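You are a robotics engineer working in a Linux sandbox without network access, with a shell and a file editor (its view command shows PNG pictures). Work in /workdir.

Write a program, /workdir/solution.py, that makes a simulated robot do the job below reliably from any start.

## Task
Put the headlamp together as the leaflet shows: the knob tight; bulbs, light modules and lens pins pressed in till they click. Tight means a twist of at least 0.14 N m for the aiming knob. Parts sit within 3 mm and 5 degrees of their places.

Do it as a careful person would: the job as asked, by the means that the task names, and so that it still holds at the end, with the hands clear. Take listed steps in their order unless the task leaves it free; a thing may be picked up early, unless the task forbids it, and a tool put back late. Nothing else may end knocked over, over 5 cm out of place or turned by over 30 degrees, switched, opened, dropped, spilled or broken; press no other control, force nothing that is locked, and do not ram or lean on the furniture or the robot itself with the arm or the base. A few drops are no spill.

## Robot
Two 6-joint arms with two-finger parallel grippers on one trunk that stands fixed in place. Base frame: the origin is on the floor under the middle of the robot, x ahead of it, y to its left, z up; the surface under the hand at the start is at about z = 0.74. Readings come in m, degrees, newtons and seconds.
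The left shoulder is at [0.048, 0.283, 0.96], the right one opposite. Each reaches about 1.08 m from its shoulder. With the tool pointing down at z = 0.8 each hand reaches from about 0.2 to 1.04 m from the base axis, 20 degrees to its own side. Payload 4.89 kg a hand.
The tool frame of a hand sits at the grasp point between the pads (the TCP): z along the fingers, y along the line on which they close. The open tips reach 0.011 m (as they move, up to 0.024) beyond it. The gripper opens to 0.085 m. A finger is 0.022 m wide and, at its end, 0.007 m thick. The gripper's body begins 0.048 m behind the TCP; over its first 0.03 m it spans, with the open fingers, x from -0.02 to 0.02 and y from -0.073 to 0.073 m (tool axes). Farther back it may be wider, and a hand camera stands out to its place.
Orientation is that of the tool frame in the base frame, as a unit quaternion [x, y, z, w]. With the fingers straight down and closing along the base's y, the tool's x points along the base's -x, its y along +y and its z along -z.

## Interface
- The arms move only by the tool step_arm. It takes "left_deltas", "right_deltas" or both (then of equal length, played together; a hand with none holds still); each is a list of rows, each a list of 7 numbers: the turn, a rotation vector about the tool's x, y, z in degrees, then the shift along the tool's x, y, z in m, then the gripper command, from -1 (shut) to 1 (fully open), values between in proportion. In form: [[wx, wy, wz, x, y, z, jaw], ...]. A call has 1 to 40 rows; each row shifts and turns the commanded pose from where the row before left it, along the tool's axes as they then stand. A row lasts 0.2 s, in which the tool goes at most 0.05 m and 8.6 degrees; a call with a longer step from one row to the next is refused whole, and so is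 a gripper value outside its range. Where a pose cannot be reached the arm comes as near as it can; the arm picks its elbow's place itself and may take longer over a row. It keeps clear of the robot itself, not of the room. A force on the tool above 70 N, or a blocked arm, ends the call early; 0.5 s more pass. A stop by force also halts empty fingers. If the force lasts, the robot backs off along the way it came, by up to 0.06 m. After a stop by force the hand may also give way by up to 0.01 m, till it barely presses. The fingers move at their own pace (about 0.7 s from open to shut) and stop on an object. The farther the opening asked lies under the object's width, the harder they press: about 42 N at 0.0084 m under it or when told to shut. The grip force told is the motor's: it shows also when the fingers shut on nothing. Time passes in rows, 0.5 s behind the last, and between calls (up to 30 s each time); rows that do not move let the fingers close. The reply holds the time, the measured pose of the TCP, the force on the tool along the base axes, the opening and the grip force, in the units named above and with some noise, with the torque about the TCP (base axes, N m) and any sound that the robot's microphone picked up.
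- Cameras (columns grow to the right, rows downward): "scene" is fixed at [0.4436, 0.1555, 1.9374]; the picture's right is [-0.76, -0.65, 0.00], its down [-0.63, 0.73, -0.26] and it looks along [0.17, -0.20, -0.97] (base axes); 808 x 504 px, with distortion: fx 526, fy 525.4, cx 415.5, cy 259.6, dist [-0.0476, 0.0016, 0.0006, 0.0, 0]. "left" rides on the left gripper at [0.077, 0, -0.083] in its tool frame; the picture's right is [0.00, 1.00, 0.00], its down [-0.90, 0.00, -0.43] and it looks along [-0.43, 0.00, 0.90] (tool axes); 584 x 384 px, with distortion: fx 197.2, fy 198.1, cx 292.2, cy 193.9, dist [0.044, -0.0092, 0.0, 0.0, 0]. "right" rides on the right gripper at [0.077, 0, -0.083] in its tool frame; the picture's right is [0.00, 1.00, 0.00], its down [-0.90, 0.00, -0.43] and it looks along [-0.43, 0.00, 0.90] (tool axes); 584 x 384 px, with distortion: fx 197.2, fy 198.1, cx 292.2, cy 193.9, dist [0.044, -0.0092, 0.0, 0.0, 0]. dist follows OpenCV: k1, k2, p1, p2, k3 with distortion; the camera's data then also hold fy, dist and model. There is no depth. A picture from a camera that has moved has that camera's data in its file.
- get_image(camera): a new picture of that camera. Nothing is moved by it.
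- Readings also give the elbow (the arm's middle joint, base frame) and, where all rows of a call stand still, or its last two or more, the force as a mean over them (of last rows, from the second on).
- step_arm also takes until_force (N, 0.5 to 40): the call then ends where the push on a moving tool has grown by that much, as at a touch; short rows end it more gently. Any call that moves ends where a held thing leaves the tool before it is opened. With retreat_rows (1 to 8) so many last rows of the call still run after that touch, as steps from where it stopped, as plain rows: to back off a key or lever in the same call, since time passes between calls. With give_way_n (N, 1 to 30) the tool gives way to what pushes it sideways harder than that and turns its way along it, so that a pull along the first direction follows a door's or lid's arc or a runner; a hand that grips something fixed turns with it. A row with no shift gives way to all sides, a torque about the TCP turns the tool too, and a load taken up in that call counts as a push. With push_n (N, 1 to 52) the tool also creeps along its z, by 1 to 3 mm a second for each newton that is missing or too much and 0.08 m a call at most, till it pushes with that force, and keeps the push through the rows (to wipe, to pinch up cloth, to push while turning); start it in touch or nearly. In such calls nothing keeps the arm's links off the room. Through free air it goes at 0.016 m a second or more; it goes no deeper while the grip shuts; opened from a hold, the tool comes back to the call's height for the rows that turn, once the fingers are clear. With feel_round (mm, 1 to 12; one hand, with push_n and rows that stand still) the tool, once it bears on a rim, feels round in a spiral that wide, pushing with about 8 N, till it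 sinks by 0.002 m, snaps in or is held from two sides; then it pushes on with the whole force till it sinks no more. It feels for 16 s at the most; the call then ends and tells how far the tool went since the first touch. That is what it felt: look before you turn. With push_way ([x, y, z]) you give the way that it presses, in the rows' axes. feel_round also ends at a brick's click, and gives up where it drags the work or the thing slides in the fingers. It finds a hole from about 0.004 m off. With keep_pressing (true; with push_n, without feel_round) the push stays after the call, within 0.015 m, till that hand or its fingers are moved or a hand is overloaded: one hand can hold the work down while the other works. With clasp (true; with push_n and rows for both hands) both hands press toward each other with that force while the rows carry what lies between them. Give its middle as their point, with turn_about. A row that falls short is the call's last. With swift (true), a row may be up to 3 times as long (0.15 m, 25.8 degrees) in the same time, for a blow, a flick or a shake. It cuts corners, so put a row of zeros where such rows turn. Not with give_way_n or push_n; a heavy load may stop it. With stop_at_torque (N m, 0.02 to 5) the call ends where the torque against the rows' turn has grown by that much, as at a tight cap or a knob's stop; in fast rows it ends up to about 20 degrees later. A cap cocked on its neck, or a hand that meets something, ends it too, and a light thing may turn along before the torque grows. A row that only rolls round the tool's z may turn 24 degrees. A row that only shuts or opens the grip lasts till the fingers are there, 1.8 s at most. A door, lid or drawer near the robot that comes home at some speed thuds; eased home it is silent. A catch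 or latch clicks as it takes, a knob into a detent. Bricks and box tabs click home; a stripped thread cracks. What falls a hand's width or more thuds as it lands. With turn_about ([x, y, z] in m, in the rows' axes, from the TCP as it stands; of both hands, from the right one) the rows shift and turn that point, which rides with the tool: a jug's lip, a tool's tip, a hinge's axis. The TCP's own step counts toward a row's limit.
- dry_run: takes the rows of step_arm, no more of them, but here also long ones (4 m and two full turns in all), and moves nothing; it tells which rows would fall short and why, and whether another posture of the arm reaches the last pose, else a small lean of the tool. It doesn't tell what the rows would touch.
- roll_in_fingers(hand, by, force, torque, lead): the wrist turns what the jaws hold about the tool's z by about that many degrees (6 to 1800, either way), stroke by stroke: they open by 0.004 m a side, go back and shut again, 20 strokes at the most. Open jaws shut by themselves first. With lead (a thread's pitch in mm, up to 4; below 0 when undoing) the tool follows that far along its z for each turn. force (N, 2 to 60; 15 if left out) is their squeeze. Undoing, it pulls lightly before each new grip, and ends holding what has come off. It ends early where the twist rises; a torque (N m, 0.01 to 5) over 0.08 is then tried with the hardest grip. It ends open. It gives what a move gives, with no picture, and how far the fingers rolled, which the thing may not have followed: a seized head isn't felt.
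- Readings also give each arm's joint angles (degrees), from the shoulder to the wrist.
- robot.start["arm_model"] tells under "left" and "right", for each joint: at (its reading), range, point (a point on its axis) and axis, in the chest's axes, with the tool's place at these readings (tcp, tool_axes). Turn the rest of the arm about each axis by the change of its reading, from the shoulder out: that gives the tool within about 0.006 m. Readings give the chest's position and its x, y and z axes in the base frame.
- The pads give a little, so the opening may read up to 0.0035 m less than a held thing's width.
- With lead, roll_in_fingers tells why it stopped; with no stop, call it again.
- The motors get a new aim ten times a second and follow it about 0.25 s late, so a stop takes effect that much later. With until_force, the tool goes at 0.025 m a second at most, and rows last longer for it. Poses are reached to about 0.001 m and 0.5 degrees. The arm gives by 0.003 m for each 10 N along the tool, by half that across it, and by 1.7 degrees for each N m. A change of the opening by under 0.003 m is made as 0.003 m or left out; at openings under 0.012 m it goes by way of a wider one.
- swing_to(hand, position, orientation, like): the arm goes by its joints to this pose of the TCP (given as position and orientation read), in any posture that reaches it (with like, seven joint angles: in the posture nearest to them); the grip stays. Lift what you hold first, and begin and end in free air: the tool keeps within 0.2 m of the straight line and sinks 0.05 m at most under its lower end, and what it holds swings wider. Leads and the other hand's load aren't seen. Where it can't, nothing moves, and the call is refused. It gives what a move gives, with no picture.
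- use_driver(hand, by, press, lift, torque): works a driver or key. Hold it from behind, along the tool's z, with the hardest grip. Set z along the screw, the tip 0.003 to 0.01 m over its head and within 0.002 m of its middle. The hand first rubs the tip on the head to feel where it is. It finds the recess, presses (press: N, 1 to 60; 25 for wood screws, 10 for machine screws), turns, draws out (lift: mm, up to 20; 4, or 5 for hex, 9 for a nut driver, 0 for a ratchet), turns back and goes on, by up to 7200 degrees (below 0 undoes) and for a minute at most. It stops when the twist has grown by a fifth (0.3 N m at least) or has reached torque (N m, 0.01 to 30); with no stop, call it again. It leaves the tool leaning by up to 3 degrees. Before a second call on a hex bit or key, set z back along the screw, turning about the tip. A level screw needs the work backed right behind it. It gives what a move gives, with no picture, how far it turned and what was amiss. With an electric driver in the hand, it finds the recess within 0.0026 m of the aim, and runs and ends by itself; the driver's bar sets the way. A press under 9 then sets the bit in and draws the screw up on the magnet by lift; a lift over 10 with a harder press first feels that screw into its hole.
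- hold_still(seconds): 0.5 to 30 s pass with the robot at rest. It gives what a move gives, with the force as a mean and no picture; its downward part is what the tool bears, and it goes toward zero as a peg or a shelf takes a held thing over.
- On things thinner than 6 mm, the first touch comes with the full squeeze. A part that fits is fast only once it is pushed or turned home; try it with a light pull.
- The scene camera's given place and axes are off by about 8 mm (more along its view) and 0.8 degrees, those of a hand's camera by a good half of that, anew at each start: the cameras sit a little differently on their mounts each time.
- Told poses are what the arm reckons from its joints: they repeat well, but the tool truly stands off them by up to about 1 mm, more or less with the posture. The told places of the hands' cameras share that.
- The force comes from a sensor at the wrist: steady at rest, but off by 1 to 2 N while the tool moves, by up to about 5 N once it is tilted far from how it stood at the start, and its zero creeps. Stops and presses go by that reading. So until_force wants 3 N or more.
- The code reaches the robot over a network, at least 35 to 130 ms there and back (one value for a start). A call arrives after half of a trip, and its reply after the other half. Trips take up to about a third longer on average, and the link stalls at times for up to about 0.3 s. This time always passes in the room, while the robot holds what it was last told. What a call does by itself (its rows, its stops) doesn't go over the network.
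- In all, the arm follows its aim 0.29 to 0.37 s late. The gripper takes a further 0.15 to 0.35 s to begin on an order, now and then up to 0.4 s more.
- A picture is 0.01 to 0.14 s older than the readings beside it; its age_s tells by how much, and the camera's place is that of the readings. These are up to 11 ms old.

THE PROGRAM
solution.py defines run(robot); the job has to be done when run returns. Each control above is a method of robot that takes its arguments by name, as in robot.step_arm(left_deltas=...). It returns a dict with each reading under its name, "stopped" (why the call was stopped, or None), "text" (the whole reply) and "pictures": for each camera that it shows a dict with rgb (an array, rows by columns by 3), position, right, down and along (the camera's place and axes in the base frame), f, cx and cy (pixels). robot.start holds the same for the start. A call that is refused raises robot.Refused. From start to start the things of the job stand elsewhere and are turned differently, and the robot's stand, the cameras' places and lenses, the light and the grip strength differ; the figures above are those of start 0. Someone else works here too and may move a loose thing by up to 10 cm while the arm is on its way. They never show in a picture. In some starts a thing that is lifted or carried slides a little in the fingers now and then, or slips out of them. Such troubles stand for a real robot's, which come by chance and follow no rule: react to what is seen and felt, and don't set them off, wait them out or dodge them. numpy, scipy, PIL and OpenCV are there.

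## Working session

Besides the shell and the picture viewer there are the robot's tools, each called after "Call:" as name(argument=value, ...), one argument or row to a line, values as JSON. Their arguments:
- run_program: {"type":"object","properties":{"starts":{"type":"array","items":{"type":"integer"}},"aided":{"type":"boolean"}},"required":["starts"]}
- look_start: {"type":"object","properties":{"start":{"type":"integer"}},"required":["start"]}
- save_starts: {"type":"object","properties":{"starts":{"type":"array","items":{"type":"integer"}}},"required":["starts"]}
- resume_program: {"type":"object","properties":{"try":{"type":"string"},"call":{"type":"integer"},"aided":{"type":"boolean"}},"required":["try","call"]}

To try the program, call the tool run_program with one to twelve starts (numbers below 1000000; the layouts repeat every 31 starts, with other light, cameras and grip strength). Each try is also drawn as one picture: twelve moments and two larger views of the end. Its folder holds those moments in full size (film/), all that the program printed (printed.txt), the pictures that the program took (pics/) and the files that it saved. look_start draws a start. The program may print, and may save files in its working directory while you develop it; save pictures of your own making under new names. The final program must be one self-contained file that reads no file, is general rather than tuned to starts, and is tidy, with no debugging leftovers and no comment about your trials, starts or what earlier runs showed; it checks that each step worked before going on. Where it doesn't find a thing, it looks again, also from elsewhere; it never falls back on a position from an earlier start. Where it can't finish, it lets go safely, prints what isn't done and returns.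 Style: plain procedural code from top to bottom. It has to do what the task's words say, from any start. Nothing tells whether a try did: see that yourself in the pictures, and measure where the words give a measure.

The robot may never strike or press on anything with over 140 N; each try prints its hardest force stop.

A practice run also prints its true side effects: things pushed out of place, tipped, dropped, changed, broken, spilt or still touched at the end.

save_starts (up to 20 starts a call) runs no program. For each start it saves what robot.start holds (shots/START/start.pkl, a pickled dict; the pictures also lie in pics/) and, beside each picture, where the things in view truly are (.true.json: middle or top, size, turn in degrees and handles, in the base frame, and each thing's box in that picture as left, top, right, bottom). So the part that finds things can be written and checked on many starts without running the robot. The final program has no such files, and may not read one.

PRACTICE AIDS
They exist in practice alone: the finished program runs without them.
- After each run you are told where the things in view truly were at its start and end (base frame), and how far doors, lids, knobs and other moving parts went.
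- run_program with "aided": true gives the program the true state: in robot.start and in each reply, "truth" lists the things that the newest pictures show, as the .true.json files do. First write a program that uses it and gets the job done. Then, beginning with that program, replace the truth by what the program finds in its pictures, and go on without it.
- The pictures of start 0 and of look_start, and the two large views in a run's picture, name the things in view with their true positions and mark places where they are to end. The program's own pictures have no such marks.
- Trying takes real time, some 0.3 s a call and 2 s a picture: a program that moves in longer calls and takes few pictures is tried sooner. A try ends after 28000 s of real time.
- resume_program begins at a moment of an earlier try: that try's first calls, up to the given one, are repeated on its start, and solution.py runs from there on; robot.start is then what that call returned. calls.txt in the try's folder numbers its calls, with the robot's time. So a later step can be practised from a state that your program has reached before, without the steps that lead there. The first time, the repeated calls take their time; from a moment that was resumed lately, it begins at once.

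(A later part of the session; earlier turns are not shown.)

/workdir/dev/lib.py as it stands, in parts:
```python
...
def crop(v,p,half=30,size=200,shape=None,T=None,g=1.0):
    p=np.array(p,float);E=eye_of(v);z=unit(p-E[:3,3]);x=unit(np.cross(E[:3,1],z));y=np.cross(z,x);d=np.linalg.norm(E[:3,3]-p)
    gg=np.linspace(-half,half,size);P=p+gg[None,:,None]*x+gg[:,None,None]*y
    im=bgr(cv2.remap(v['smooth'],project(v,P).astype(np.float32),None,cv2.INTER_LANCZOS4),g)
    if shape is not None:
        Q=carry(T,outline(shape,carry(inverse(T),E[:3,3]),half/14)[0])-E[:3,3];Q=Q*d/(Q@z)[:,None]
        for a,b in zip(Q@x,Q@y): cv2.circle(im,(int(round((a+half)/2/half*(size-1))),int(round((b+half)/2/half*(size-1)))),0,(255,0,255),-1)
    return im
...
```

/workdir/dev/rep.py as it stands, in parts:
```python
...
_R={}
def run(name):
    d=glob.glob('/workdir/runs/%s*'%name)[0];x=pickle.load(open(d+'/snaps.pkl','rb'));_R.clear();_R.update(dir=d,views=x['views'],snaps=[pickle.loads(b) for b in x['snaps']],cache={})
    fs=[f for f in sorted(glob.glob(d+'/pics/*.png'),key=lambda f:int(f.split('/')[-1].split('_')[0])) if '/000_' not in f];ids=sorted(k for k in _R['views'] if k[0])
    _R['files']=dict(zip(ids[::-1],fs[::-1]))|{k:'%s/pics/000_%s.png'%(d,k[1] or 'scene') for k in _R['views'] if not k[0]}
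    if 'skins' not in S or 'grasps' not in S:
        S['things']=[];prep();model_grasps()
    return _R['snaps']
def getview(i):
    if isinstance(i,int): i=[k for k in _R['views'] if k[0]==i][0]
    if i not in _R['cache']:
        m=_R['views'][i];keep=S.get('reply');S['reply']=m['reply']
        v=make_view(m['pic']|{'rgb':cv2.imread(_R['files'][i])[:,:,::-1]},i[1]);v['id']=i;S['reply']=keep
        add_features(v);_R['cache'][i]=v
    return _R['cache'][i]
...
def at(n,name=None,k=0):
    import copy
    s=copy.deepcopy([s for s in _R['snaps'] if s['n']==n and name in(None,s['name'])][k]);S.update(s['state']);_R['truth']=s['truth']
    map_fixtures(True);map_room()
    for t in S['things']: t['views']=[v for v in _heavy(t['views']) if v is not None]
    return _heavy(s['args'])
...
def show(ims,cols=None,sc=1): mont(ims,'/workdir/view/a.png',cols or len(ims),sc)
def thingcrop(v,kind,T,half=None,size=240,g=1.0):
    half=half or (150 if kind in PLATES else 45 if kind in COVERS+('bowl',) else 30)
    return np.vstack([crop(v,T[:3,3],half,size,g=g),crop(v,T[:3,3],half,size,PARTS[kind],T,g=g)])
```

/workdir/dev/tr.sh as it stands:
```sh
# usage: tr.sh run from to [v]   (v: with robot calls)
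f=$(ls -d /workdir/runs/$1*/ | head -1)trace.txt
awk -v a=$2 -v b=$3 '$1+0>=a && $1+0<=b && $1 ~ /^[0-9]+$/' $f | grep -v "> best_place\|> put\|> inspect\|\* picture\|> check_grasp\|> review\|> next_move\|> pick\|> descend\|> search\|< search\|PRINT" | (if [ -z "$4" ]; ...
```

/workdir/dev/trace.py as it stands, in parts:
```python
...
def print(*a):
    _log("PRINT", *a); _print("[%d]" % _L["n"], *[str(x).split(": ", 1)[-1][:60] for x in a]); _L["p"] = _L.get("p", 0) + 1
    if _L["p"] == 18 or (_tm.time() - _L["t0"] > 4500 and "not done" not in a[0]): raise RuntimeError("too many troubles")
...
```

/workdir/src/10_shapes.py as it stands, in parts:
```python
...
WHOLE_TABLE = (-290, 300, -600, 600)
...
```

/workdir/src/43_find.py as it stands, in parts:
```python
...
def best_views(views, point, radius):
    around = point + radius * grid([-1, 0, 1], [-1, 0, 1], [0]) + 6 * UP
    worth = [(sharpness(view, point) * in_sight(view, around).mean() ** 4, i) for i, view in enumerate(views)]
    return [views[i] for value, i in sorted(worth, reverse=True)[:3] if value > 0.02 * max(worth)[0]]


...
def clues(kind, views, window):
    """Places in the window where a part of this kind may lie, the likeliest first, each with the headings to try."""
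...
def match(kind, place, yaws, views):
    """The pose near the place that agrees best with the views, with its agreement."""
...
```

Call:
run_program(
  starts=[5,6,14,3,9,22],
  aided=true,
)

```text
start 5: the program ran to its end; ended at 1232 s after 576 calls; force stops 0; side effects: none; picture: runs/020_start5/film.png
truly, at the start (base frame, m): reflector bowl middle [0.552, 0.509, 0.758], turned 137.0 degrees; reflector bowl middle [0.821, 0.336, 0.758], turned -69.0 degrees; reflector bowl middle [0.673, 0.529, 0.758], turned -82.0 degrees; projector lens middle [0.715, 0.222, 0.763], turned -99.0 degrees; amber cover middle [0.474, 0.222, 0.748], turned 130.0 degrees; headlamp mask middle [0.53, 0.07, 0.756], turned -90.0 degrees; polished headlamp lens middle [0.705, -0.255, 0.77], turned -90.0 degrees; white bulb middle [0.651, 0.224, 0.75], turned 44.0 degrees; white bulb middle [0.472, 0.433, 0.748], turned -103.0 degrees; amber bulb middle [0.805, 0.047, 0.748], turned -108.0 degrees; running light module middle [0.449, -0.305, 0.747], turned 174.0 degrees; running light module middle [0.615, 0.068, 0.747], turned -144.0 degrees; running light module middle [0.441, -0.228, 0.747], turned 133.0 degrees; running light module middle [0.447, -0.147, 0.747], turned -97.0 degrees; lens pin middle [0.844, -0.224, 0.748], turned -14.0 degrees; lens pin middle [0.582, -0.129, 0.748], turned -95.0 degrees
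truly, at the end (base frame, m): reflector bowl middle [0.552, 0.509, 0.758], turned 137.0 degrees; reflector bowl middle [0.821, 0.336, 0.758], turned -69.0 degrees; reflector bowl middle [0.673, 0.529, 0.758], turned -82.0 degrees; projector lens middle [0.715, 0.222, 0.763], turned -99.0 degrees; amber cover middle [0.474, 0.222, 0.748], turned 130.0 degrees; headlamp mask middle [0.705, 0.07, 0.808], turned -90.0 degrees; polished headlamp lens middle [0.704, 0.07, 0.816], turned -90.0 degrees; white bulb middle [0.651, 0.224, 0.75], turned 44.0 degrees; white bulb middle [0.472, 0.433, 0.748], turned -103.0 degrees; amber bulb middle [0.805, 0.047, 0.748], turned -108.0 degrees; running light module middle [0.449, -0.305, 0.747], turned 174.0 degrees; running light module middle [0.615, 0.068, 0.747], turned -144.0 degrees; running light module middle [0.441, -0.228, 0.747], turned 133.0 degrees; running light module middle [0.447, -0.147, 0.747], turned -97.0 degrees; lens pin middle [0.781, 0.14, 0.803], turned -124.0 degrees; lens pin middle [0.629, 0.14, 0.803], turned -169.0 degrees
[576] the headlamp is put together
calls 576 real 1485

start 6: the program ran to its end; ended at 1280 s after 599 calls; force stops 0; side effects: none; picture: runs/020_start6/film.png
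truly, at the start (base frame, m): reflector bowl middle [0.625, 0.522, 0.758], turned 21.0 degrees; reflector bowl middle [0.874, 0.447, 0.758], turned -157.0 degrees; reflector bowl middle [0.796, 0.225, 0.758], turned -98.0 degrees; projector lens middle [0.56, 0.079, 0.772], turned 17.0 degrees; amber cover middle [0.668, 0.306, 0.766], turned -151.0 degrees; headlamp mask middle [0.58, 0.07, 0.756], turned -90.0 degrees; polished headlamp lens middle [0.777, -0.277, 0.765], turned -90.0 degrees; white bulb middle [0.685, 0.235, 0.748], turned -131.0 degrees; white bulb middle [0.947, 0.334, 0.748], turned 52.0 degrees; amber bulb middle [0.749, 0.532, 0.748], turned 137.0 degrees; running light module middle [0.652, -0.444, 0.747], turned 129.0 degrees; running light module middle [0.843, -0.043, 0.749], turned 69.0 degrees; running light module middle [0.511, -0.093, 0.747], turned -47.0 degrees; running light module middle [0.787, -0.109, 0.751], turned -37.0 degrees; lens pin middle [0.498, 0.087, 0.748], turned 29.0 degrees; lens pin middle [0.673, -0.1, 0.746], turned -123.0 degrees
truly, at the end (base frame, m): reflector bowl middle [0.625, 0.522, 0.758], turned 21.0 degrees; reflector bowl middle [0.874, 0.447, 0.758], turned -157.0 degrees; reflector bowl middle [0.796, 0.225, 0.758], turned -98.0 degrees; projector lens middle [0.585, 0.294, 0.771], turned 37.0 degrees; amber cover middle [0.668, 0.306, 0.766], turned -151.0 degrees; headlamp mask middle [0.755, 0.07, 0.808], turned -90.0 degrees; polished headlamp lens middle [0.755, 0.07, 0.816], turned -90.0 degrees; white bulb middle [0.685, 0.235, 0.748], turned -131.0 degrees; white bulb middle [0.947, 0.334, 0.748], turned 52.0 degrees; amber bulb middle [0.749, 0.532, 0.748], turned 137.0 degrees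; running light module middle [0.652, -0.444, 0.747], turned 129.0 degrees; running light module middle [0.843, -0.043, 0.749], turned 69.0 degrees; running light module middle [0.511, -0.093, 0.747], turned -47.0 degrees; running light module middle [0.787, -0.109, 0.751], turned -37.0 degrees; lens pin middle [0.831, 0.14, 0.803], turned 56.0 degrees; lens pin middle [0.679, 0.14, 0.803], turned 33.0 degrees
[99] the fingers shut to 0 mm, not on the clear lens
[599] the headlamp is put together
calls 599 real 1506

start 14: the program ran to its end; ended at 1456 s after 684 calls; force stops 0; side effects: none; picture: runs/020_start14/film.png
truly, at the start (base frame, m): reflector bowl middle [0.871, 0.054, 0.758], turned 69.0 degrees; reflector bowl middle [0.733, 0.368, 0.758], turned 153.0 degrees; reflector bowl middle [0.857, 0.208, 0.758], turned 27.0 degrees; projector lens middle [0.559, 0.078, 0.762], turned 23.0 degrees; amber cover middle [0.513, 0.252, 0.753], turned -23.0 degrees; headlamp mask middle [0.58, -0.08, 0.756], turned -90.0 degrees; polished headlamp lens middle [0.812, -0.433, 0.767], turned -4.0 degrees; white bulb middle [0.959, 0.243, 0.748], turned -177.0 degrees; white bulb middle [0.503, 0.152, 0.748], turned -83.0 degrees; amber bulb middle [0.487, 0.021, 0.748], turned 105.0 degrees; running light module middle [0.483, -0.389, 0.747], turned 113.0 degrees; running light module middle [0.68, -0.208, 0.753], turned 29.0 degrees; running light module middle [0.682, -0.283, 0.747], turned 92.0 degrees; running light module middle [0.521, -0.247, 0.747], turned -76.0 degrees; lens pin middle [0.512, -0.325, 0.748], turned -114.0 degrees; lens pin middle [0.843, -0.2, 0.748], turned -157.0 degrees
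truly, at the end (base frame, m): reflector bowl middle [0.871, 0.054, 0.758], turned 69.0 degrees; reflector bowl middle [0.733, 0.368, 0.758], turned 153.0 degrees; reflector bowl middle [0.857, 0.208, 0.758], turned 27.0 degrees; projector lens middle [0.559, 0.078, 0.762], turned 23.0 degrees; amber cover middle [0.513, 0.252, 0.753], turned -23.0 degrees; headlamp mask middle [0.755, -0.08, 0.808], turned -90.0 degrees; polished headlamp lens middle [0.755, -0.08, 0.816], turned -90.0 degrees; white bulb middle [0.959, 0.243, 0.748], turned -177.0 degrees; white bulb middle [0.503, 0.152, 0.748], turned -83.0 degrees; amber bulb middle [0.487, 0.021, 0.748], turned 105.0 degrees; running light module middle [0.483, -0.389, 0.747], turned 113.0 degrees; running light module middle [0.68, -0.208, 0.753], turned 29.0 degrees; running light module middle [0.682, -0.283, 0.747], turned 92.0 degrees; running light module middle [0.521, -0.247, 0.747], turned -76.0 degrees; lens pin middle [0.831, -0.01, 0.803], turned -124.0 degrees; lens pin middle [0.679, -0.15, 0.803], turned -102.0 degrees
[684] the headlamp is put together
calls 684 real 1887

start 3: the program ran to its end; ended at 1818 s after 904 calls; force stops 0; side effects: none; picture: runs/020_start3/film.png
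truly, at the start (base frame, m): reflector bowl middle [0.884, 0.225, 0.758], turned -127.0 degrees; reflector bowl middle [0.882, 0.334, 0.758], turned 159.0 degrees; reflector bowl middle [0.667, 0.46, 0.758], turned 152.0 degrees; projector lens middle [0.833, 0.429, 0.764], turned -21.0 degrees; amber cover middle [0.598, -0.054, 0.748], turned 148.0 degrees; headlamp mask middle [0.58, 0.02, 0.756], turned -90.0 degrees; polished headlamp lens middle [0.825, -0.302, 0.765], turned -89.0 degrees; white bulb middle [0.564, 0.468, 0.748], turned 127.0 degrees; white bulb middle [0.576, 0.173, 0.748], turned 70.0 degrees; amber bulb middle [0.709, 0.177, 0.748], turned -86.0 degrees; running light module middle [0.521, -0.146, 0.747], turned 180.0 degrees; running light module middle [0.593, -0.141, 0.747], turned -148.0 degrees; running light module middle [0.685, -0.436, 0.747], turned 12.0 degrees; running light module middle [0.702, -0.124, 0.755], turned -99.0 degrees; lens pin middle [0.662, 0.016, 0.746], turned 175.0 degrees; lens pin middle [0.689, -0.195, 0.748], turned 175.0 degrees
truly, at the end (base frame, m): reflector bowl middle [0.772, 0.02, 0.786], turned -144.0 degrees; projector lens middle [0.771, 0.093, 0.811], turned 152.0 degrees; amber cover middle [0.772, -0.054, 0.805], turned 40.0 degrees; headlamp mask middle [0.755, 0.02, 0.808], turned -90.0 degrees; polished headlamp lens middle [0.755, 0.02, 0.816], turned -90.0 degrees; white bulb middle [0.772, 0.02, 0.776], turned 177.0 degrees; running light module middle [0.719, -0.006, 0.79], turned 90.0 degrees; running light module middle [0.719, 0.046, 0.79], turned -90.0 degrees; running light module middle [0.719, 0.098, 0.79], turned 90.0 degrees; running light module middle [0.719,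 -0.058, 0.79], turned -90.0 degrees; lens pin middle [0.679, -0.05, 0.803], turned -146.0 degrees; lens pin middle [0.831, -0.05, 0.803], turned 169.0 degrees; lens pin middle [0.831, 0.09, 0.803], turned -167.0 degrees; lens pin middle [0.679, 0.09, 0.803], turned -91.0 degrees; aiming knob middle [0.755, -0.126, 0.8], turned 38.0 degrees; yellow coating block middle [0.57, -0.825, 0.758], turned -78.0 degrees
[184] the fingers met something 4 mm over the amber bulb
[904] the headlamp is put together
calls 904 real 1948

start 9: the program ran to its end; ended at 2050 s after 958 calls; force stops 0; side effects: none; picture: runs/020_start9/film.png
truly, at the start (base frame, m): reflector bowl middle [0.837, -0.474, 0.758], turned -81.0 degrees; reflector bowl middle [0.81, -0.371, 0.77], turned -135.0 degrees; reflector bowl middle [0.677, -0.122, 0.758], turned 121.0 degrees; projector lens middle [0.558, -0.36, 0.76], turned -54.0 degrees; amber cover middle [0.861, -0.19, 0.748], turned 3.0 degrees; headlamp mask middle [0.457, -0.42, 0.763], turned -137.0 degrees; polished headlamp lens middle [0.371, -0.803, 0.765], turned -26.0 degrees; white bulb middle [0.799, -0.254, 0.766], turned -135.0 degrees; white bulb middle [0.673, -0.64, 0.748], turned 36.0 degrees; amber bulb middle [0.988, -0.366, 0.748], turned 35.0 degrees; running light module middle [0.123, -0.657, 0.747], turned -46.0 degrees; running light module middle [0.61, -0.724, 0.747], turned 74.0 degrees; running light module middle [0.31, -0.509, 0.747], turned 112.0 degrees; running light module middle [0.163, -0.734, 0.747], turned 45.0 degrees; lens pin middle [0.564, -0.757, 0.748], turned -44.0 degrees; lens pin middle [0.441, -0.574, 0.748], turned 78.0 degrees
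truly, at the end (base frame, m): reflector bowl middle [0.595, -0.567, 0.786], turned -127.0 degrees; projector lens middle [0.648, -0.514, 0.811], turned -31.0 degrees; amber cover middle [0.543, -0.619, 0.805], turned -84.0 degrees; headlamp mask middle [0.583, -0.555, 0.808], turned -135.0 degrees; polished headlamp lens middle [0.583, -0.555, 0.816], turned -135.0 degrees; white bulb middle [0.595, -0.567, 0.776], turned 124.0 degrees; running light module middle [0.54, -0.548, 0.79], turned -135.0 degrees; running light module middle [0.577, -0.511, 0.79], turned -135.0 degrees; running light module middle [0.503, -0.585, 0.79], turned -135.0 degrees; running light module middle [0.613, -0.474, 0.79], turned -135.0 degrees; lens pin middle [0.687, -0.559, 0.803], turned -38.0 degrees; lens pin middle [0.48, -0.551, 0.803], turned 178.0 degrees; lens pin middle [0.579, -0.452, 0.803], turned 139.0 degrees; lens pin middle [0.588, -0.658, 0.803], turned -12.0 degrees; aiming knob middle [0.48, -0.658, 0.8], turned -135.0 degrees
[535] the projector lens slipped out of the fingers
[561] the projector lens stopped 7.3 mm over its place
[818] the fingers met something 13 mm over the lens pin
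[958] the headlamp is put together
calls 958 real 2242

start 22: the program ran to its end; ended at 318 s after 122 calls; force stops 0; side effects: none; picture: runs/020_start22/film.png
truly, at the start (base frame, m): reflector bowl middle [0.973, 0.365, 0.758], turned -155.0 degrees; reflector bowl middle [0.961, 0.456, 0.758], turned -21.0 degrees; reflector bowl middle [0.796, 0.505, 0.758], turned 65.0 degrees; projector lens middle [0.702, 0.23, 0.766], turned -6.0 degrees; amber cover middle [0.601, 0.103, 0.758], turned 105.0 degrees; headlamp mask middle [0.682, 0.108, 0.757], turned -89.0 degrees; polished headlamp lens middle [0.85, -0.32, 0.769], turned -87.0 degrees; white bulb middle [0.609, 0.29, 0.748], turned 157.0 degrees; white bulb middle [0.844, 0.234, 0.748], turned 35.0 degrees; amber bulb middle [0.958, 0.242, 0.748], turned 110.0 degrees; running light module middle [0.727, -0.06, 0.747], turned 158.0 degrees; running light module middle [0.924, -0.125, 0.747], turned -38.0 degrees; running light module middle [0.612, -0.274, 0.747], turned 2.0 degrees; running light module middle [0.611, -0.201, 0.747], turned 4.0 degrees; lens pin middle [0.801, -0.135, 0.748], turned 56.0 degrees; lens pin middle [0.717, -0.356, 0.748], turned -19.0 degrees
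truly, at the end (base frame, m): reflector bowl middle [0.973, 0.365, 0.758], turned -155.0 degrees; reflector bowl middle [0.961, 0.456, 0.758], turned -21.0 degrees; reflector bowl middle [0.796, 0.505, 0.758], turned 65.0 degrees; projector lens middle [0.702, 0.23, 0.766], turned -6.0 degrees; amber cover middle [0.601, 0.103, 0.758], turned 105.0 degrees; headlamp mask middle [0.682, 0.108, 0.757], turned -89.0 degrees; polished headlamp lens middle [0.85, -0.32, 0.769], turned -87.0 degrees; white bulb middle [0.609, 0.29, 0.748], turned 157.0 degrees; white bulb middle [0.844, 0.234, 0.748], turned 35.0 degrees; amber bulb middle [0.958, 0.242, 0.748], turned 110.0 degrees; running light module middle [0.727, -0.06, 0.747], turned 158.0 degrees; running light module middle [0.924, -0.125, 0.747], turned -38.0 degrees; running light module middle [0.612, -0.274, 0.747], turned 2.0 degrees; running light module middle [0.611, -0.201, 0.747], turned 4.0 degrees; lens pin middle [0.801, -0.135, 0.748], turned 56.0 degrees; lens pin middle [0.717, -0.356, 0.748], turned -19.0 degrees
[121] no knob is to be found
[122] knob, white bulb, white bulb, amber bulb, light module, ligh
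calls 122 real 403
```

```bash
cd /workdir; for r in 5 6 14; do grep " XP " runs/020_start$r/trace.txt | sed -E 's/^ *([0-9]+) +[0-9.]+ +[0-9]+ +XP//; s/ +/ /g; s/\[ /[/g' | python3 -c "
import sys,re
o=[];pk=''
for l in sys.stdin:
    if 'pecks' in l: pk=l.split()[-1];continue
    n=l.split()[0];f=float(l.split()[2]);v=[[float(x) for x in b.split()] for b in re.findall(r'\[(.*?)\]',l)]
    ok=v[2][2]<v[0][2]-2.5
    o.append('%s%s(%.0f,%.1f>%.1f>%.1f)%s'%(n,pk if n=='E' else '',f,v[0][2],v[1][2],v[2][2],'' if n=='-' else 'OK' if ok else 'xx'))
for i in range(0,len(o),8): print(' '.join(o[i:i+8]))
"; echo; done
```

```text
A(12,12.5>12.1>12.0)xx B(14,14.5>13.9>13.8)xx C(14,14.3>14.3>14.0)xx D(15,14.6>14.5>14.2)xx E6(14,14.2>13.5>13.4)xx F(14,14.1>6.1>6.1)OK A(14,13.7>13.4>13.1)xx B(13,13.4>12.9>12.9)xx
C(11,11.0>7.9>6.4)OK D(12,11.5>11.8>7.4)OK E6(12,11.6>10.7>7.3)OK F(13,12.6>4.3>4.3)OK -(20,5.7>5.7>5.7) A(11,11.4>7.7>6.7)OK B(12,12.2>6.7>6.5)OK C(12,11.7>9.4>7.6)OK
D(14,14.3>14.1>13.6)xx E6(21,13.0>13.8>10.6)xx F(13,13.2>5.9>5.9)OK A(14,13.5>13.4>12.7)xx B(13,13.3>12.8>12.6)xx C(14,13.5>13.7>12.6)xx D(13,13.3>13.5>12.6)xx E6(14,13.6>13.1>9.9)OK
F(14,14.2>5.6>5.6)OK A(14,13.8>13.5>13.3)xx B(13,13.2>12.7>12.4)xx C(14,13.5>13.6>13.0)xx D(15,14.7>14.3>12.7)xx E6(13,13.4>12.7>12.1)xx F(13,13.3>4.7>4.7)OK A(13,13.2>12.3>11.5)xx

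A(12,12.5>11.5>9.8)OK B(14,14.3>13.7>13.4)xx C(14,13.9>14.8>13.6)xx D(15,15.3>15.1>13.3)xx E6(14,14.2>12.5>12.5)xx F(14,13.8>5.1>5.1)OK A(13,13.0>13.2>12.4)xx B(13,13.3>12.6>12.5)xx
-(21,7.0>7.0>7.0) C(13,13.1>13.5>10.8)xx D(12,12.4>12.8>10.2)xx E2(16,15.5>13.4>9.5)OK F(12,12.3>3.9>3.9)OK A(14,14.4>12.0>8.2)OK B(12,12.2>6.1>6.1)OK C(12,11.5>11.9>8.4)OK
D(22,14.1>14.2>14.2)xx E6(22,14.0>14.6>14.2)xx F(22,13.8>6.8>6.8)OK -(21,7.3>7.3>7.3) A(14,14.5>14.3>13.9)xx B(14,14.3>13.9>13.4)xx C(14,14.1>14.5>13.6)xx D(14,14.5>14.3>13.9)xx
-(20,7.8>7.8>7.8) E6(14,14.0>14.8>13.9)xx F(14,14.4>5.7>5.7)OK A(14,14.1>13.7>13.0)xx B(15,14.8>13.7>13.0)xx C(14,14.4>14.1>13.3)xx D(14,14.4>14.0>12.9)xx E6(14,13.8>11.3>8.7)OK

A(14,13.9>13.0>8.8)OK B(14,13.6>7.0>6.7)OK C(13,12.6>10.1>7.6)OK D(11,11.3>12.1>7.7)OK E6(12,12.3>10.7>7.2)OK F(12,12.0>4.5>4.5)OK A(12,11.6>6.9>6.4)OK B(12,11.7>6.2>6.2)OK
C(14,14.1>14.1>13.6)xx D(14,14.1>14.0>13.5)xx E6(14,14.5>12.9>12.7)xx -(20,9.2>9.2>9.2) -(20,19.1>19.1>19.1) F(19,15.8>10.2>10.2)OK -(24,9.3>9.3>9.3) -(20,8.6>8.6>8.6)
A(14,14.5>14.0>13.2)xx B(14,14.4>13.4>12.9)xx C(14,14.3>14.6>13.5)xx D(14,13.9>13.9>13.4)xx E6(14,14.0>11.8>9.1)OK F(14,14.1>5.2>5.2)OK A(13,13.2>12.7>11.9)xx B(14,14.2>12.3>11.8)xx
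C(13,13.0>8.3>8.2)OK D(14,14.5>14.3>11.3)OK E6(14,14.5>13.7>8.9)OK F(21,12.5>6.0>6.0)OK -(20,7.2>7.2>7.2) A(13,13.0>9.3>6.4)OK B(12,11.8>6.1>6.0)OK -(10,9.8>9.8>9.8)
```

View /workdir/runs/020_start22/film.png

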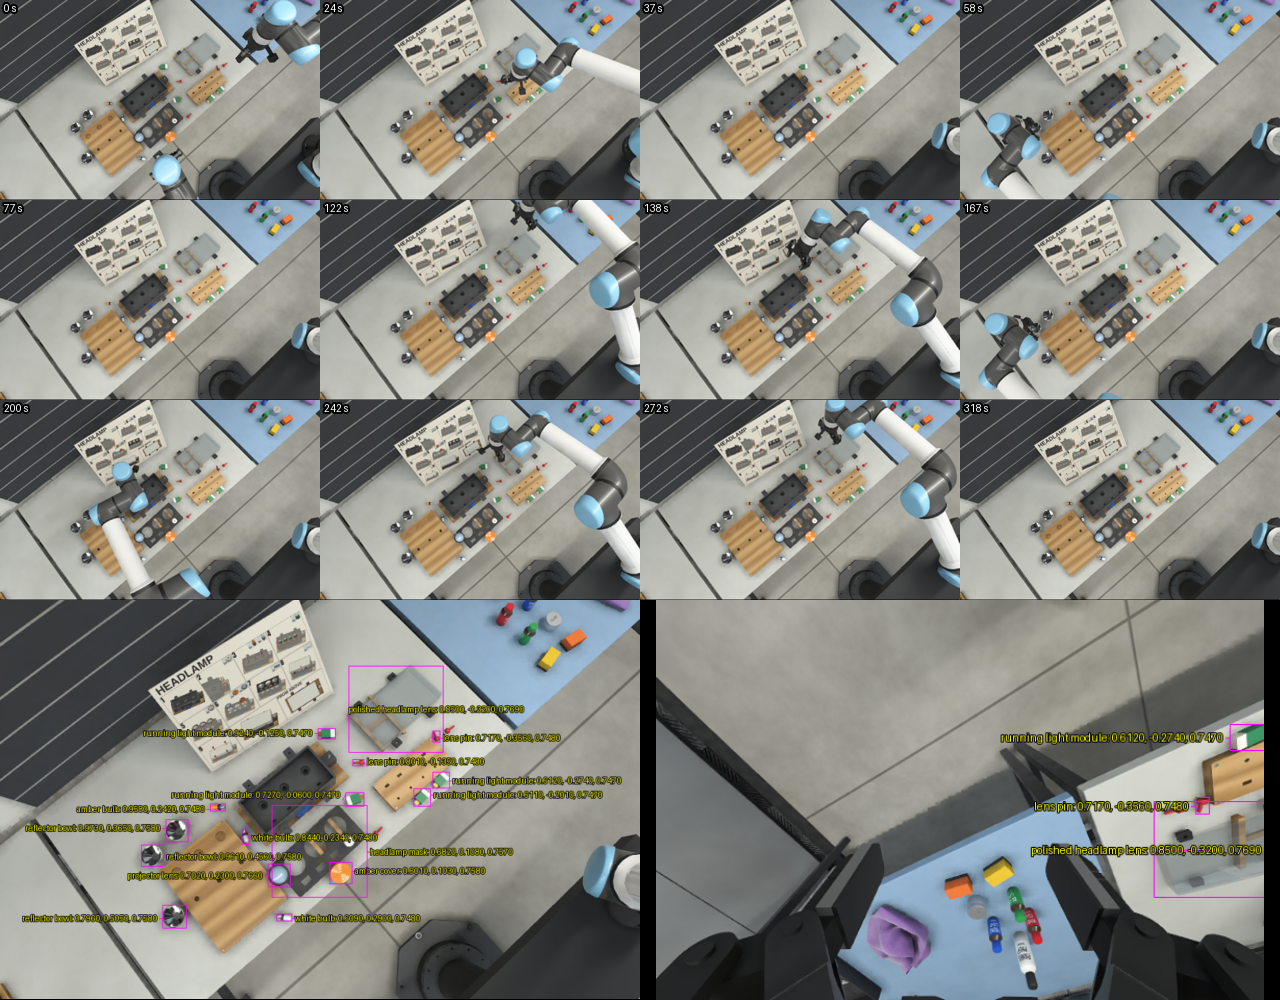

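```bash
cd /workdir; grep -A22 "< search" runs/020_start22/trace.txt | head -21 | cut -c1-130; cat > /tmp/a.py <<'E'
exec(open('/workdir/dev/rep.py').read())
sn=run('020_start22');print([(s['n'],s['name']) for s in sn])
a=at([s for s in sn if s['name']=='do_step'][0]['n'],'do_step')
V=[getview(k) for k in sorted(_R['views']) if k[0] and k[0]<50]
p=np.array([-170,-50,20.])
vs=best_views(V,p,12)
show([crop(v,p,70,400) for v in vs[:3]])
E
python3 /tmp/a.py
```

```text
  34   88.6  194 < search 
        knob#0 None s0.00 
        white bulb#1 [-245.9  220.6    8.5] t96 y-142 s0.47 <err [ 0.   0.6 -0.4] tilt 96>
        white bulb#2 [-11.  164.7   8.5] t96 y154 s0.45 <err [-0.   0.6 -0.4] tilt 96>
        amber bulb#3 [102.9 172.2   8.5] t96 y50 s0.43 <err [-0.1  0.1 -0.4] tilt 96>
        light module#4 [-128.3 -129.9    7.1] t90 y67 s0.74 <err [-0.4  0.1 -0.8] tilt 90>
        light module#5 [  69.4 -194.1    7. ] t90 y-128 s0.68 <err [ 0.2  0.8 -0.9] tilt 90>
        light module#6 [-243.4 -344.     7.1] t90 y-89 s0.66 <err [-0.6  0.  -0.8] tilt 90>
        light module#7 [-244.4 -270.8    7. ] t90 y-85 s0.66 <err [-0.6  0.2 -0.9] tilt 90>
        bowl#8 [118.  294.9  17.9] t0 y2 s0.59 <err [-0.  -0.2 -1. ] tilt 0>
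        bowl#9 [-58.9 435.   18. ] t0 y3 s0.57 <err [ 0.2 -0.1 -0.9] tilt 0>
        bowl#10 [106.2 385.9  17.9] t0 y2 s0.54 <err [ 0.3 -0.2 -1. ] tilt 0>
        projector lens#11 [-153.6  159.7   27.8] t21 y-135 s0.61 <err [-0.6 -0.3  0.9] tilt 16>
        amber cover#12 [-255.5   32.7   17.6] t25 y166 s0.68 <err [-1.6 -0.3 -1.3] tilt 27>
        mask#13 [-173.    38.2   17.6] t7 y1 s0.68 <err [-0.1  0.1 -0.3] tilt 7>
        clear lens#14 [  -4.9 -389.8   29.4] t6 y3 s0.60 <err [-0.2  0.1 -0.5] tilt 5>
        lens pin#15 [-150.6 -471.7    8. ] t90 y87 s0.68 <err [-12.9 -45.7  -0.9] tilt 90>
        lens pin#16 [ -54.2 -204.5    8. ] t90 y-123 s0.63 <err [-0.4  0.4 -0.9] tilt 90>
        lens pin#17 [-236.2 -118.2    8. ] t90 y95 s0.61 <err [-182.4   86.8   -0.9] tilt 90>
        lens pin#18 [-138.2 -425.5    8. ] t90 y161 s0.59 <err [-0.5  0.5 -0.9] tilt 90>
  34   88.6  194 > do_step knob [   0. -147.   60.]
[(0, 'survey'), (34, 'calibrate'), (34, 'calibrate'), (34, 'calibrate'), (34, 'search'), (34, 'do_step'), (34, 'survey'), (57, 'search'), (57, 'survey'), (81, 'search'), (86, 'review'), (86, 'search'), (90, 'review'), (90, 'search'), (94, 'review'), (94, 'search'), (98, 'review'), (98, 'search'), (98, 'survey'), (121, 'search'), (121, 'finish')]Traceback (most recent call last):
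  File "/tmp/a.py", line 4, in <module>
    V=[getview(k) for k in sorted(_R['views']) if k[0] and k[0]<50]
                           ~~~~~~^^^^^^^^^^^^^
TypeError: '<' not supported between instances of 'str' and 'NoneType'
```

View /workdir/view/a.png

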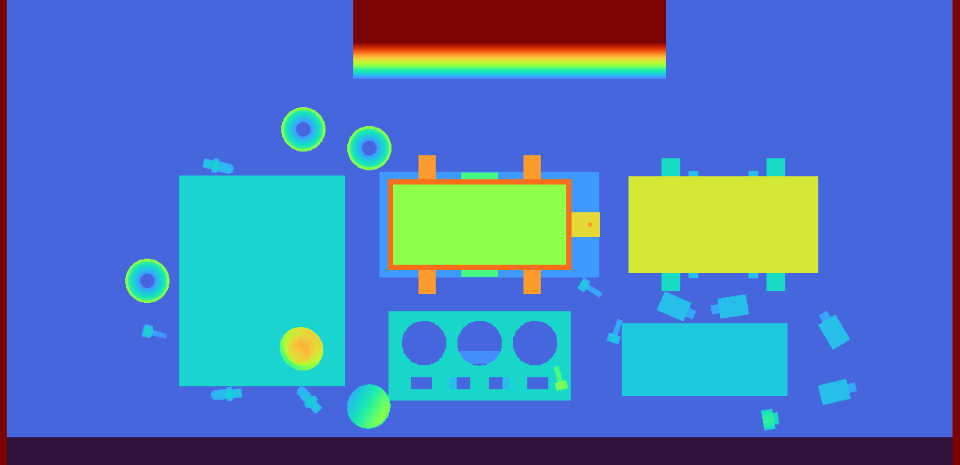

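```bash
cd /workdir; cat > /tmp/a.py <<'E'
exec(open('/workdir/dev/rep.py').read())
sn=run('020_start22')
a=at(34,'do_step')
V=[getview(k) for k in sorted(k for k in _R['views'] if k[0]) if k[0]<35]
p=np.array([-185,-50,20.])
vs=best_views(V,p,12)
show([crop(v,p,50,330) for v in vs[:3]])
for pl,y in clues('knob',V,WHOLE_TABLE): print(pl, '%.2f'%match('knob',pl,y,V)[0])
E
python3 /tmp/a.py; grep "review" runs/020_start22/trace.txt | cut -c1-120
```

```text
[84. -8.  0.] 0.00
[84. 40.  0.] 0.00
[84. 18.  0.] 0.00
[ 84. -24.   0.] 0.00
[ 84. -40.   0.] 0.00
[ 16. 578.   0.] 0.00
[-18. 414.   0.] 0.00
[ 42. 578.   0.] 0.00
[-34. -92.   0.] 0.00
[ 226. -312.    0.] 0.00
[-20. 448.   0.] 0.00
[ 242. -314.    0.] 0.00
  86  238.2  324  > review knob#0 [ 161.9 -296.3   39.6] t102 y-44 s0.30 
  86  238.2  326  < review knob#0 [  69.7 -217.7   27. ] t90 y-141 s0.31 
  90  245.1  333  > review knob#0 [  69.7 -217.7   27. ] t90 y-141 s0.31 
  90  245.1  335  < review knob#0 [ 166.9 -124.    30.9] t90 y177 s0.33 
  94  253.3  342  > review knob#0 [ 166.9 -124.    30.9] t90 y177 s0.33 
  94  253.3  344  < review knob#0 None s0.33 
  98  260.1  350  > review knob#0 None s0.33 
  98  260.1  352  < review knob#0 None s0.33 
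```

View /workdir/view/a.png

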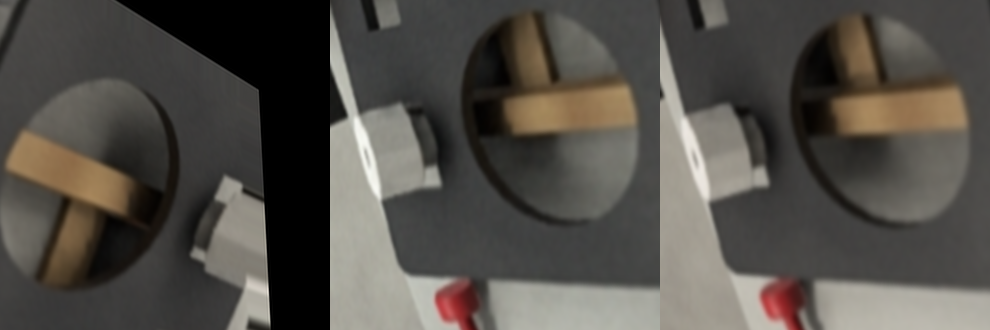

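```bash
cd /workdir; cat > /tmp/a.py <<'E'
exec(open('/workdir/dev/rep.py').read())
sn=run('020_start22')
a=at(34,'do_step')
V=[getview(k) for k in sorted(k for k in _R['views'] if k[0]) if k[0]<35]
for p in ([-208,-40,0.],[-214,-44,0.],[-204,-46,0.]):
    t=time.time();s,T=match('knob',np.array(p),np.arange(0,360,20),V);print(s,T[:3,3],T[:3,2],time.time()-t)
E
python3 /tmp/a.py; cat runs/0{16,17,18,19,20}*/trace.txt | grep "< review" | grep -v None | sed -E 's/.*< review ([a-z ]+)#.* s(0\.[0-9]+).*/\1|\2/' | python3 -c "
import sys
d={}
for l in sys.stdin:
    k,s=l.strip().split('|');d.setdefault(k,[]).append(float(s))
for k,v in d.items(): v.sort();print(k,len(v),v[:8],'med',v[len(v)//2])"
```

```text
0.32842198953852997 [-209.11  -36.87   38.86] [0.99 0.15 0.  ] 0.2143094539642334
0.3170873183816454 [-209.13  -36.82   39.95] [ 0.98  0.17 -0.  ] 0.21198487281799316
0.32908706962767054 [-208.99  -37.1    38.16] [0.99 0.16 0.  ] 0.22010159492492676
knob 20 [0.31, 0.33, 0.41, 0.62, 0.67, 0.74, 0.75, 0.76] med 0.76
white bulb 46 [0.35, 0.37, 0.37, 0.39, 0.39, 0.4, 0.43, 0.44] med 0.52
amber bulb 19 [0.34, 0.41, 0.44, 0.45, 0.45, 0.47, 0.49, 0.5] med 0.5
light module 52 [0.3, 0.5, 0.58, 0.58, 0.59, 0.59, 0.61, 0.61] med 0.67
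mask 10 [0.69, 0.75, 0.8, 0.84, 0.84, 0.85, 0.85, 0.86] med 0.85
amber cover 12 [0.78, 0.79, 0.8, 0.8, 0.8, 0.8, 0.8, 0.82] med 0.8
bowl 17 [0.35, 0.4, 0.58, 0.59, 0.59, 0.62, 0.62, 0.62] med 0.62
projector lens 10 [0.67, 0.74, 0.75, 0.75, 0.76, 0.77, 0.8, 0.81] med 0.77
clear lens 10 [0.51, 0.56, 0.57, 0.59, 0.6, 0.6, 0.62, 0.63] med 0.6
lens pin 79 [0.32, 0.33, 0.5, 0.52, 0.53, 0.53, 0.53, 0.54] med 0.65
```

```bash
cd /workdir; W=170 bash dev/tr.sh 020_start3 172 200 | cut -c1-170; echo; W=170 bash dev/tr.sh 020_start6 85 112| cut -c1-170; echo;  W=170 bash dev/tr.sh 020_start9 518 580| cut -c1-170; echo; W=170 bash dev/tr.sh 020_start9 806 832| cut -c1-170
```

```text
172 < put True wb#2 [17. 0. 36.] t0 y0 s0.57 <err [ 0.1 -0.3 -0. ] tilt 0>
172 < do_step None
172 > do_step amber bulb [ 17. -74. 36.]
178 < review amber bulb#3 [-46.4 157.7 8.4] t96 y-24 s0.51 <err [-0.1 0.4 0.4] tilt 96>
178 < next_move amber bulb cost 12.2 left g[-21.6 0. 0.6] lean -135.0 w13.4 tool [-43.8 156.6 29.8] t141 y-24; targets [ 0. 3.1 3.1 3.1 8.2 8.2 8.2 8.2 8.2 8.2 8.2 8.2 8.
184 < descend True 3.7
184 ! pick the fingers met something 4 mm over the amber bulb
189 < review amber bulb#3 [-46.5 157.3 8.5] t96 y-24 s0.50 <err [-0.2 0. 0.4] tilt 96>
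189 < next_move amber bulb cost 13.7 left g[22.4 1.8 -0. ] lean 90.0 w39.7 tool [-43.5 158.3 30.7] t154 y-127; targets [ 0. 3.1 3.1 3.1 8.2 8.2 8.2 8.2 8.2 8.2 8.2 8.2 8.
196 < descend False -0.2
198 < pick amber bulb#3 [-46.3 157.3 8.3] t96 y-24 s0.50 <err [ -0.1 1. -11.7] tilt 96>
198 < best_place [-170. 225. 26.5] t96 y-45 final False tool [-172.4 219.4 48.1] t172 y46

89 < review clear lens#14 [ 22.1 -347.2 25.2] t6 y180 s0.62 <err [ 0.1 -0.3 0.2] tilt 5>
89 < next_move clear lens cost 0.4 right g[-80. -70. 5.1] lean -0.0 w24 tool [ -57.2 -416.9 37.9] t174 y180; targets [0]
96 < descend True 1.1
99 ! pick the fingers shut to 0 mm, not on the clear lens
104 < review clear lens#14 [ 42.7 -379.4 25. ] t5 y179 s0.60 <err [-0.3 0.4 -0.1] tilt 5>
108 < review clear lens#14 [ 42.8 -379.4 25.1] t5 y179 s0.63 <err [-0.2 0.4 0.1] tilt 5>
108 < next_move clear lens cost 2.9 right g[80. 70. 5.1] lean -0.0 w24 tool [ -37.9 -447.6 37.6] t175 y179; targets [0]

519 < inspect True bowl#10 [ 17. -74. 46.] t0 y0 s0.62 <err [-1. -0.5 0. ] tilt 0>
519 < put True bowl#10 [ 17. -74. 46.] t0 y0 s0.62 <err [-1. -0.5 0. ] tilt 0>
519 < do_step None
519 > do_step projector lens [17. 74. 71.]
523 < review projector lens#11 [-155.5 120.5 20.8] t15 y74 s0.80 <err [0.5 0.3 0.8] tilt 9>
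523 < next_move projector lens cost 1.8 right g[-5. -0. 14.5] lean -0.0 w58 tool [-153.1 128.7 33.5] t165 y-106; targets [0]
528 < descend False 0.4
533 < pick projector lens#11 [-155.5 120.5 20.6] t15 y74 s0.80 <err [ -0.2 -0.4 -10.4] tilt 10>
533 < best_place [17. 74. 71.] t0 y0 final True tool [13.2 70.8 85.5] t180 y-140
535 ! put the projector lens slipped out of the fingers
540 < review projector lens#11 [-151. 129.6 21.5] t0 y2 s0.75 <err [ 0.1 -1.2 3.5] tilt 11>
544 < review projector lens#11 [-150.6 130.6 19.4] t17 y62 s0.76 <err [ 0.4 -0.2 1.4] tilt 11>
544 < next_move projector lens cost 1.8 right g[-5. -0. 14.5] lean -0.0 w58 tool [-150.9 130.1 34.7] t163 y-118; targets [0]
549 < descend False 0.3
554 < pick projector lens#11 [-150.6 130.7 19.4] t17 y62 s0.76 <err [ 1.2 -0.9 -9.6] tilt 11>
554 < best_place [17. 74. 71.] t0 y0 final True tool [13.2 70.8 85.5] t180 y-140
558 < check_grasp g[-4.5 -0.1 14.9] lean 0.2 <err [ 0.2 -0.9 2.3] tilt 8>
558 < best_place [17. 74. 71.] t0 y0 final True tool [13.6 71. 85.9] t180 y-140
559 < descend True 4.8
561 ! put the projector lens stopped 7.3 mm over its place
561 > set_down 
561 < best_place [-170. 225. 31.] t0 y0 final False tool [-173.4 222. 45.9] t180 y-140
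565 < check_grasp g[-4.8 -0.1 15. ] lean -0.5 <err [ 1.5 -3.5 4. ] tilt 15>
565 < best_place [-170. 225. 31.] t0 y0 final False tool [-173.6 221.8 46. ] t179 y-140
569 < descend True 10.7
571 < put False projector lens#11 [-170. 225. 31.] t0 y0 s0.76 <err [ 1.6 -2.7 0. ] tilt 0>
575 < review projector lens#11 [-171.5 227.3 31. ] t0 y2 s0.75 <err [ 0. -0.4 0. ] tilt 0>
575 < next_move projector lens cost 1.7 right g[-5. -0. 14.5] lean -0.0 w58 tool [-175.6 224.4 45.5] t180 y-145; targets [0]

806 < put True lens pin#16 [ 76. -70. 63.] t0 y0 s0.76 <err [ 0. -140.8 0. ] tilt 1>
806 < do_step None
806 > do_step lens pin [-76. 70. 63.]
811 < review lens pin#17 [ -59.4 -170.8 8. ] t90 y-163 s0.65 <err [ 27.9 -56.9 0. ] tilt 90>
811 < next_move lens pin cost 11.2 right g[20.9 0. 15.3] lean 105.0 w16 tool [ -74. -175.3 28.9] t165 y-163; targets [0. 4.2 6. 6.1 6.1 8.9 8.9 8.9 8.9 8.9 9. 9.1 9.2 9.2
818 < descend True 13.5
818 ! pick the fingers met something 13 mm over the lens pin
823 < review lens pin#17 [ -59.5 -170.3 8. ] t90 y-162 s0.67 <err [ 27.8 -56.5 0. ] tilt 90>
823 < next_move lens pin cost 11.6 right g[22.8 0. 14. ] lean 75.0 w16 tool [ -71.7 -178.3 30.5] t162 y50; targets [0. 4.2 6. 6.1 6.1 8.9 8.9 8.9 8.9 8.9 9. 9.1 9.2 9.2 9
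828 < descend False 0.1
830 < pick lens pin#17 [ -59.5 -170.2 8.1] t90 y-163 s0.67 <err [ 27.8 -56.4 0.1] tilt 90>
830 < best_place [-170. 130. 8.] t90 y180 final False tool [-184. 130. 30.8] t165 y0
```

```bash
cd /workdir; W=150 bash dev/tr.sh 020_start9 812 819 v | grep " \. "; W=150 bash dev/tr.sh 020_start9 528 536 v | grep " \. ";W=150 bash dev/tr.sh 020_start9 549 561 v | grep " \. "; cat > /tmp/a.py <<'E'
exec(open('/workdir/dev/rep.py').read())
sn=run('020_start9')
a=at(523,'next_move');th=a[0]
ims=[thingcrop(v,th['kind'],th['pose'],size=300) for v in th['views']]
a=at(575,'next_move');th=a[0]
ims+=[thingcrop(v,th['kind'],th['pose'],size=300) for v in th['views']]
show(ims)
E
python3 /tmp/a.py
```

```text
812 . r 16 -> [ -73.5 -174.9 121.3] lean 14.8 w25.8 F [ 0.2 -1. 0.1] 
813 . r 6 -> [ -74.4 -175. 70.4] lean 15.3 w25.8 F [ 0.2 -1. -0.2] 
815 . r 1 -> [ -74.4 -174.9 70.7] lean 14.9 w25.8 F [ 0. -1.2 -0.1] 
816 . r 1 -> [ -74.4 -174.7 71.9] lean 15.3 w25.8 F [ 0.1 -0.4 -0.1] 
817 . r 1 -> [ -73.4 -175.8 70.9] lean 15.3 w25.8 F [ 0. -0.3 0.5] 
818 . r {'n': 15, 'until_force': 4.5} -> [ -74.8 -174.1 42.6] lean 14.8 w25.8 F [-0.4 0.3 -0.1] TOUCH's line, as far along as the tool got
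819 . r 7 -> [ -74.4 -174.2 123.6] lean 14.9 w25.8 F [ 0.2 -0.4 -0.2] 
528 . r {'n': 15, 'until_force': 4.5} -> [-153.1 127.9 33.7] lean 14.8 w73.3 F [ 0.6 -0.4 0.4] 
529 . r 1 -> [-153.5 128.5 33.8] lean 14.5 w73.3 F [ 0.7 -0.2 1. ] 
530 . r 1 -> [-152.9 129.5 32.8] lean 14.8 w73.3 F [ 0.4 -0.5 0.7] 
531 . r 1 -> [-152.7 128.4 33.5] lean 14.8 w73.3 F [ 0.7 -0.1 0.1] 
532 . r 1 -> [-152.7 128.5 33.8] lean 14.6 w57.4 F [ 0.2 -0.2 0.6] 
533 . r {'n': 4, 'until_force': 25} -> [-152.8 128.8 45. ] lean 14.7 w57.4 F [ 1. -0.2 -0.2] 
534 . r 4 -> [-152.9 128.3 82. ] lean 14.6 w57.4 F [ 0.7 0. -1. ] 
535 . r 21 -> [-118.2 116.7 99.5] lean 11.7 w20.9 F [ 0.4 -0.1 0.3] the held thing left the tool; 
536 . r 3 -> [-118.2 116.5 114.8] lean 11.7 w0.0 F [ 0.4 -0.2 0. ] 
549 . r {'n': 15, 'until_force': 4.5} -> [-151.5 130.1 35. ] lean 16.8 w73.3 F [ 0.5 -0.7 1.2] 
550 . r 1 -> [-150.5 128.9 34.9] lean 16.5 w73.3 F [ 0.3 -0.5 0.7] 
551 . r 1 -> [-151.7 130.2 34.8] lean 16.8 w73.3 F [0.7 0.2 0.9] 
552 . r 1 -> [-150.5 130.1 34.9] lean 16.3 w73.3 F [ 0.6 -0.5 0.4] 
553 . r 1 -> [-150.7 130.5 35.2] lean 16.3 w56.6 F [ 0.7 -0.3 0.7] 
554 . r {'n': 4, 'until_force': 25} -> [-151.2 130.4 46.8] lean 16.3 w56.6 F [ 1. -0.3 0.5] 
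555 . r 4 -> [-150.8 130.6 85.2] lean 16.3 w56.6 F [ 0.8 -0.6 -0.3] 
556 . r 9 -> [ 13.1 71.1 111. ] lean 0.2 w56.6 F [ 0.4 -0.1 -0.7] 
557 . r 1 -> [ 13.3 71. 106.2] lean 0.2 w56.6 F [ 0.6 -0.8 -0.6] 
559 . r {'n': 14, 'until_force': 4.5} -> [13.6 71. 90.8] lean 0.3 w56.6 F [ 0.8 -0.9 0.4] TOUCH's line, as far along as the tool got
560 . r {'n': 2, 'push_n': 6, 'feel_round': 3} -> [13.5 69.4 93.3] lean 0.4 w50.9 F [ 2.9 -3. 6.4] 
561 . r 4 -> [ 11.5 69.1 108. ] lean 0.4 w50.9 F [ 0.6 -0.4 -1.4] 
```

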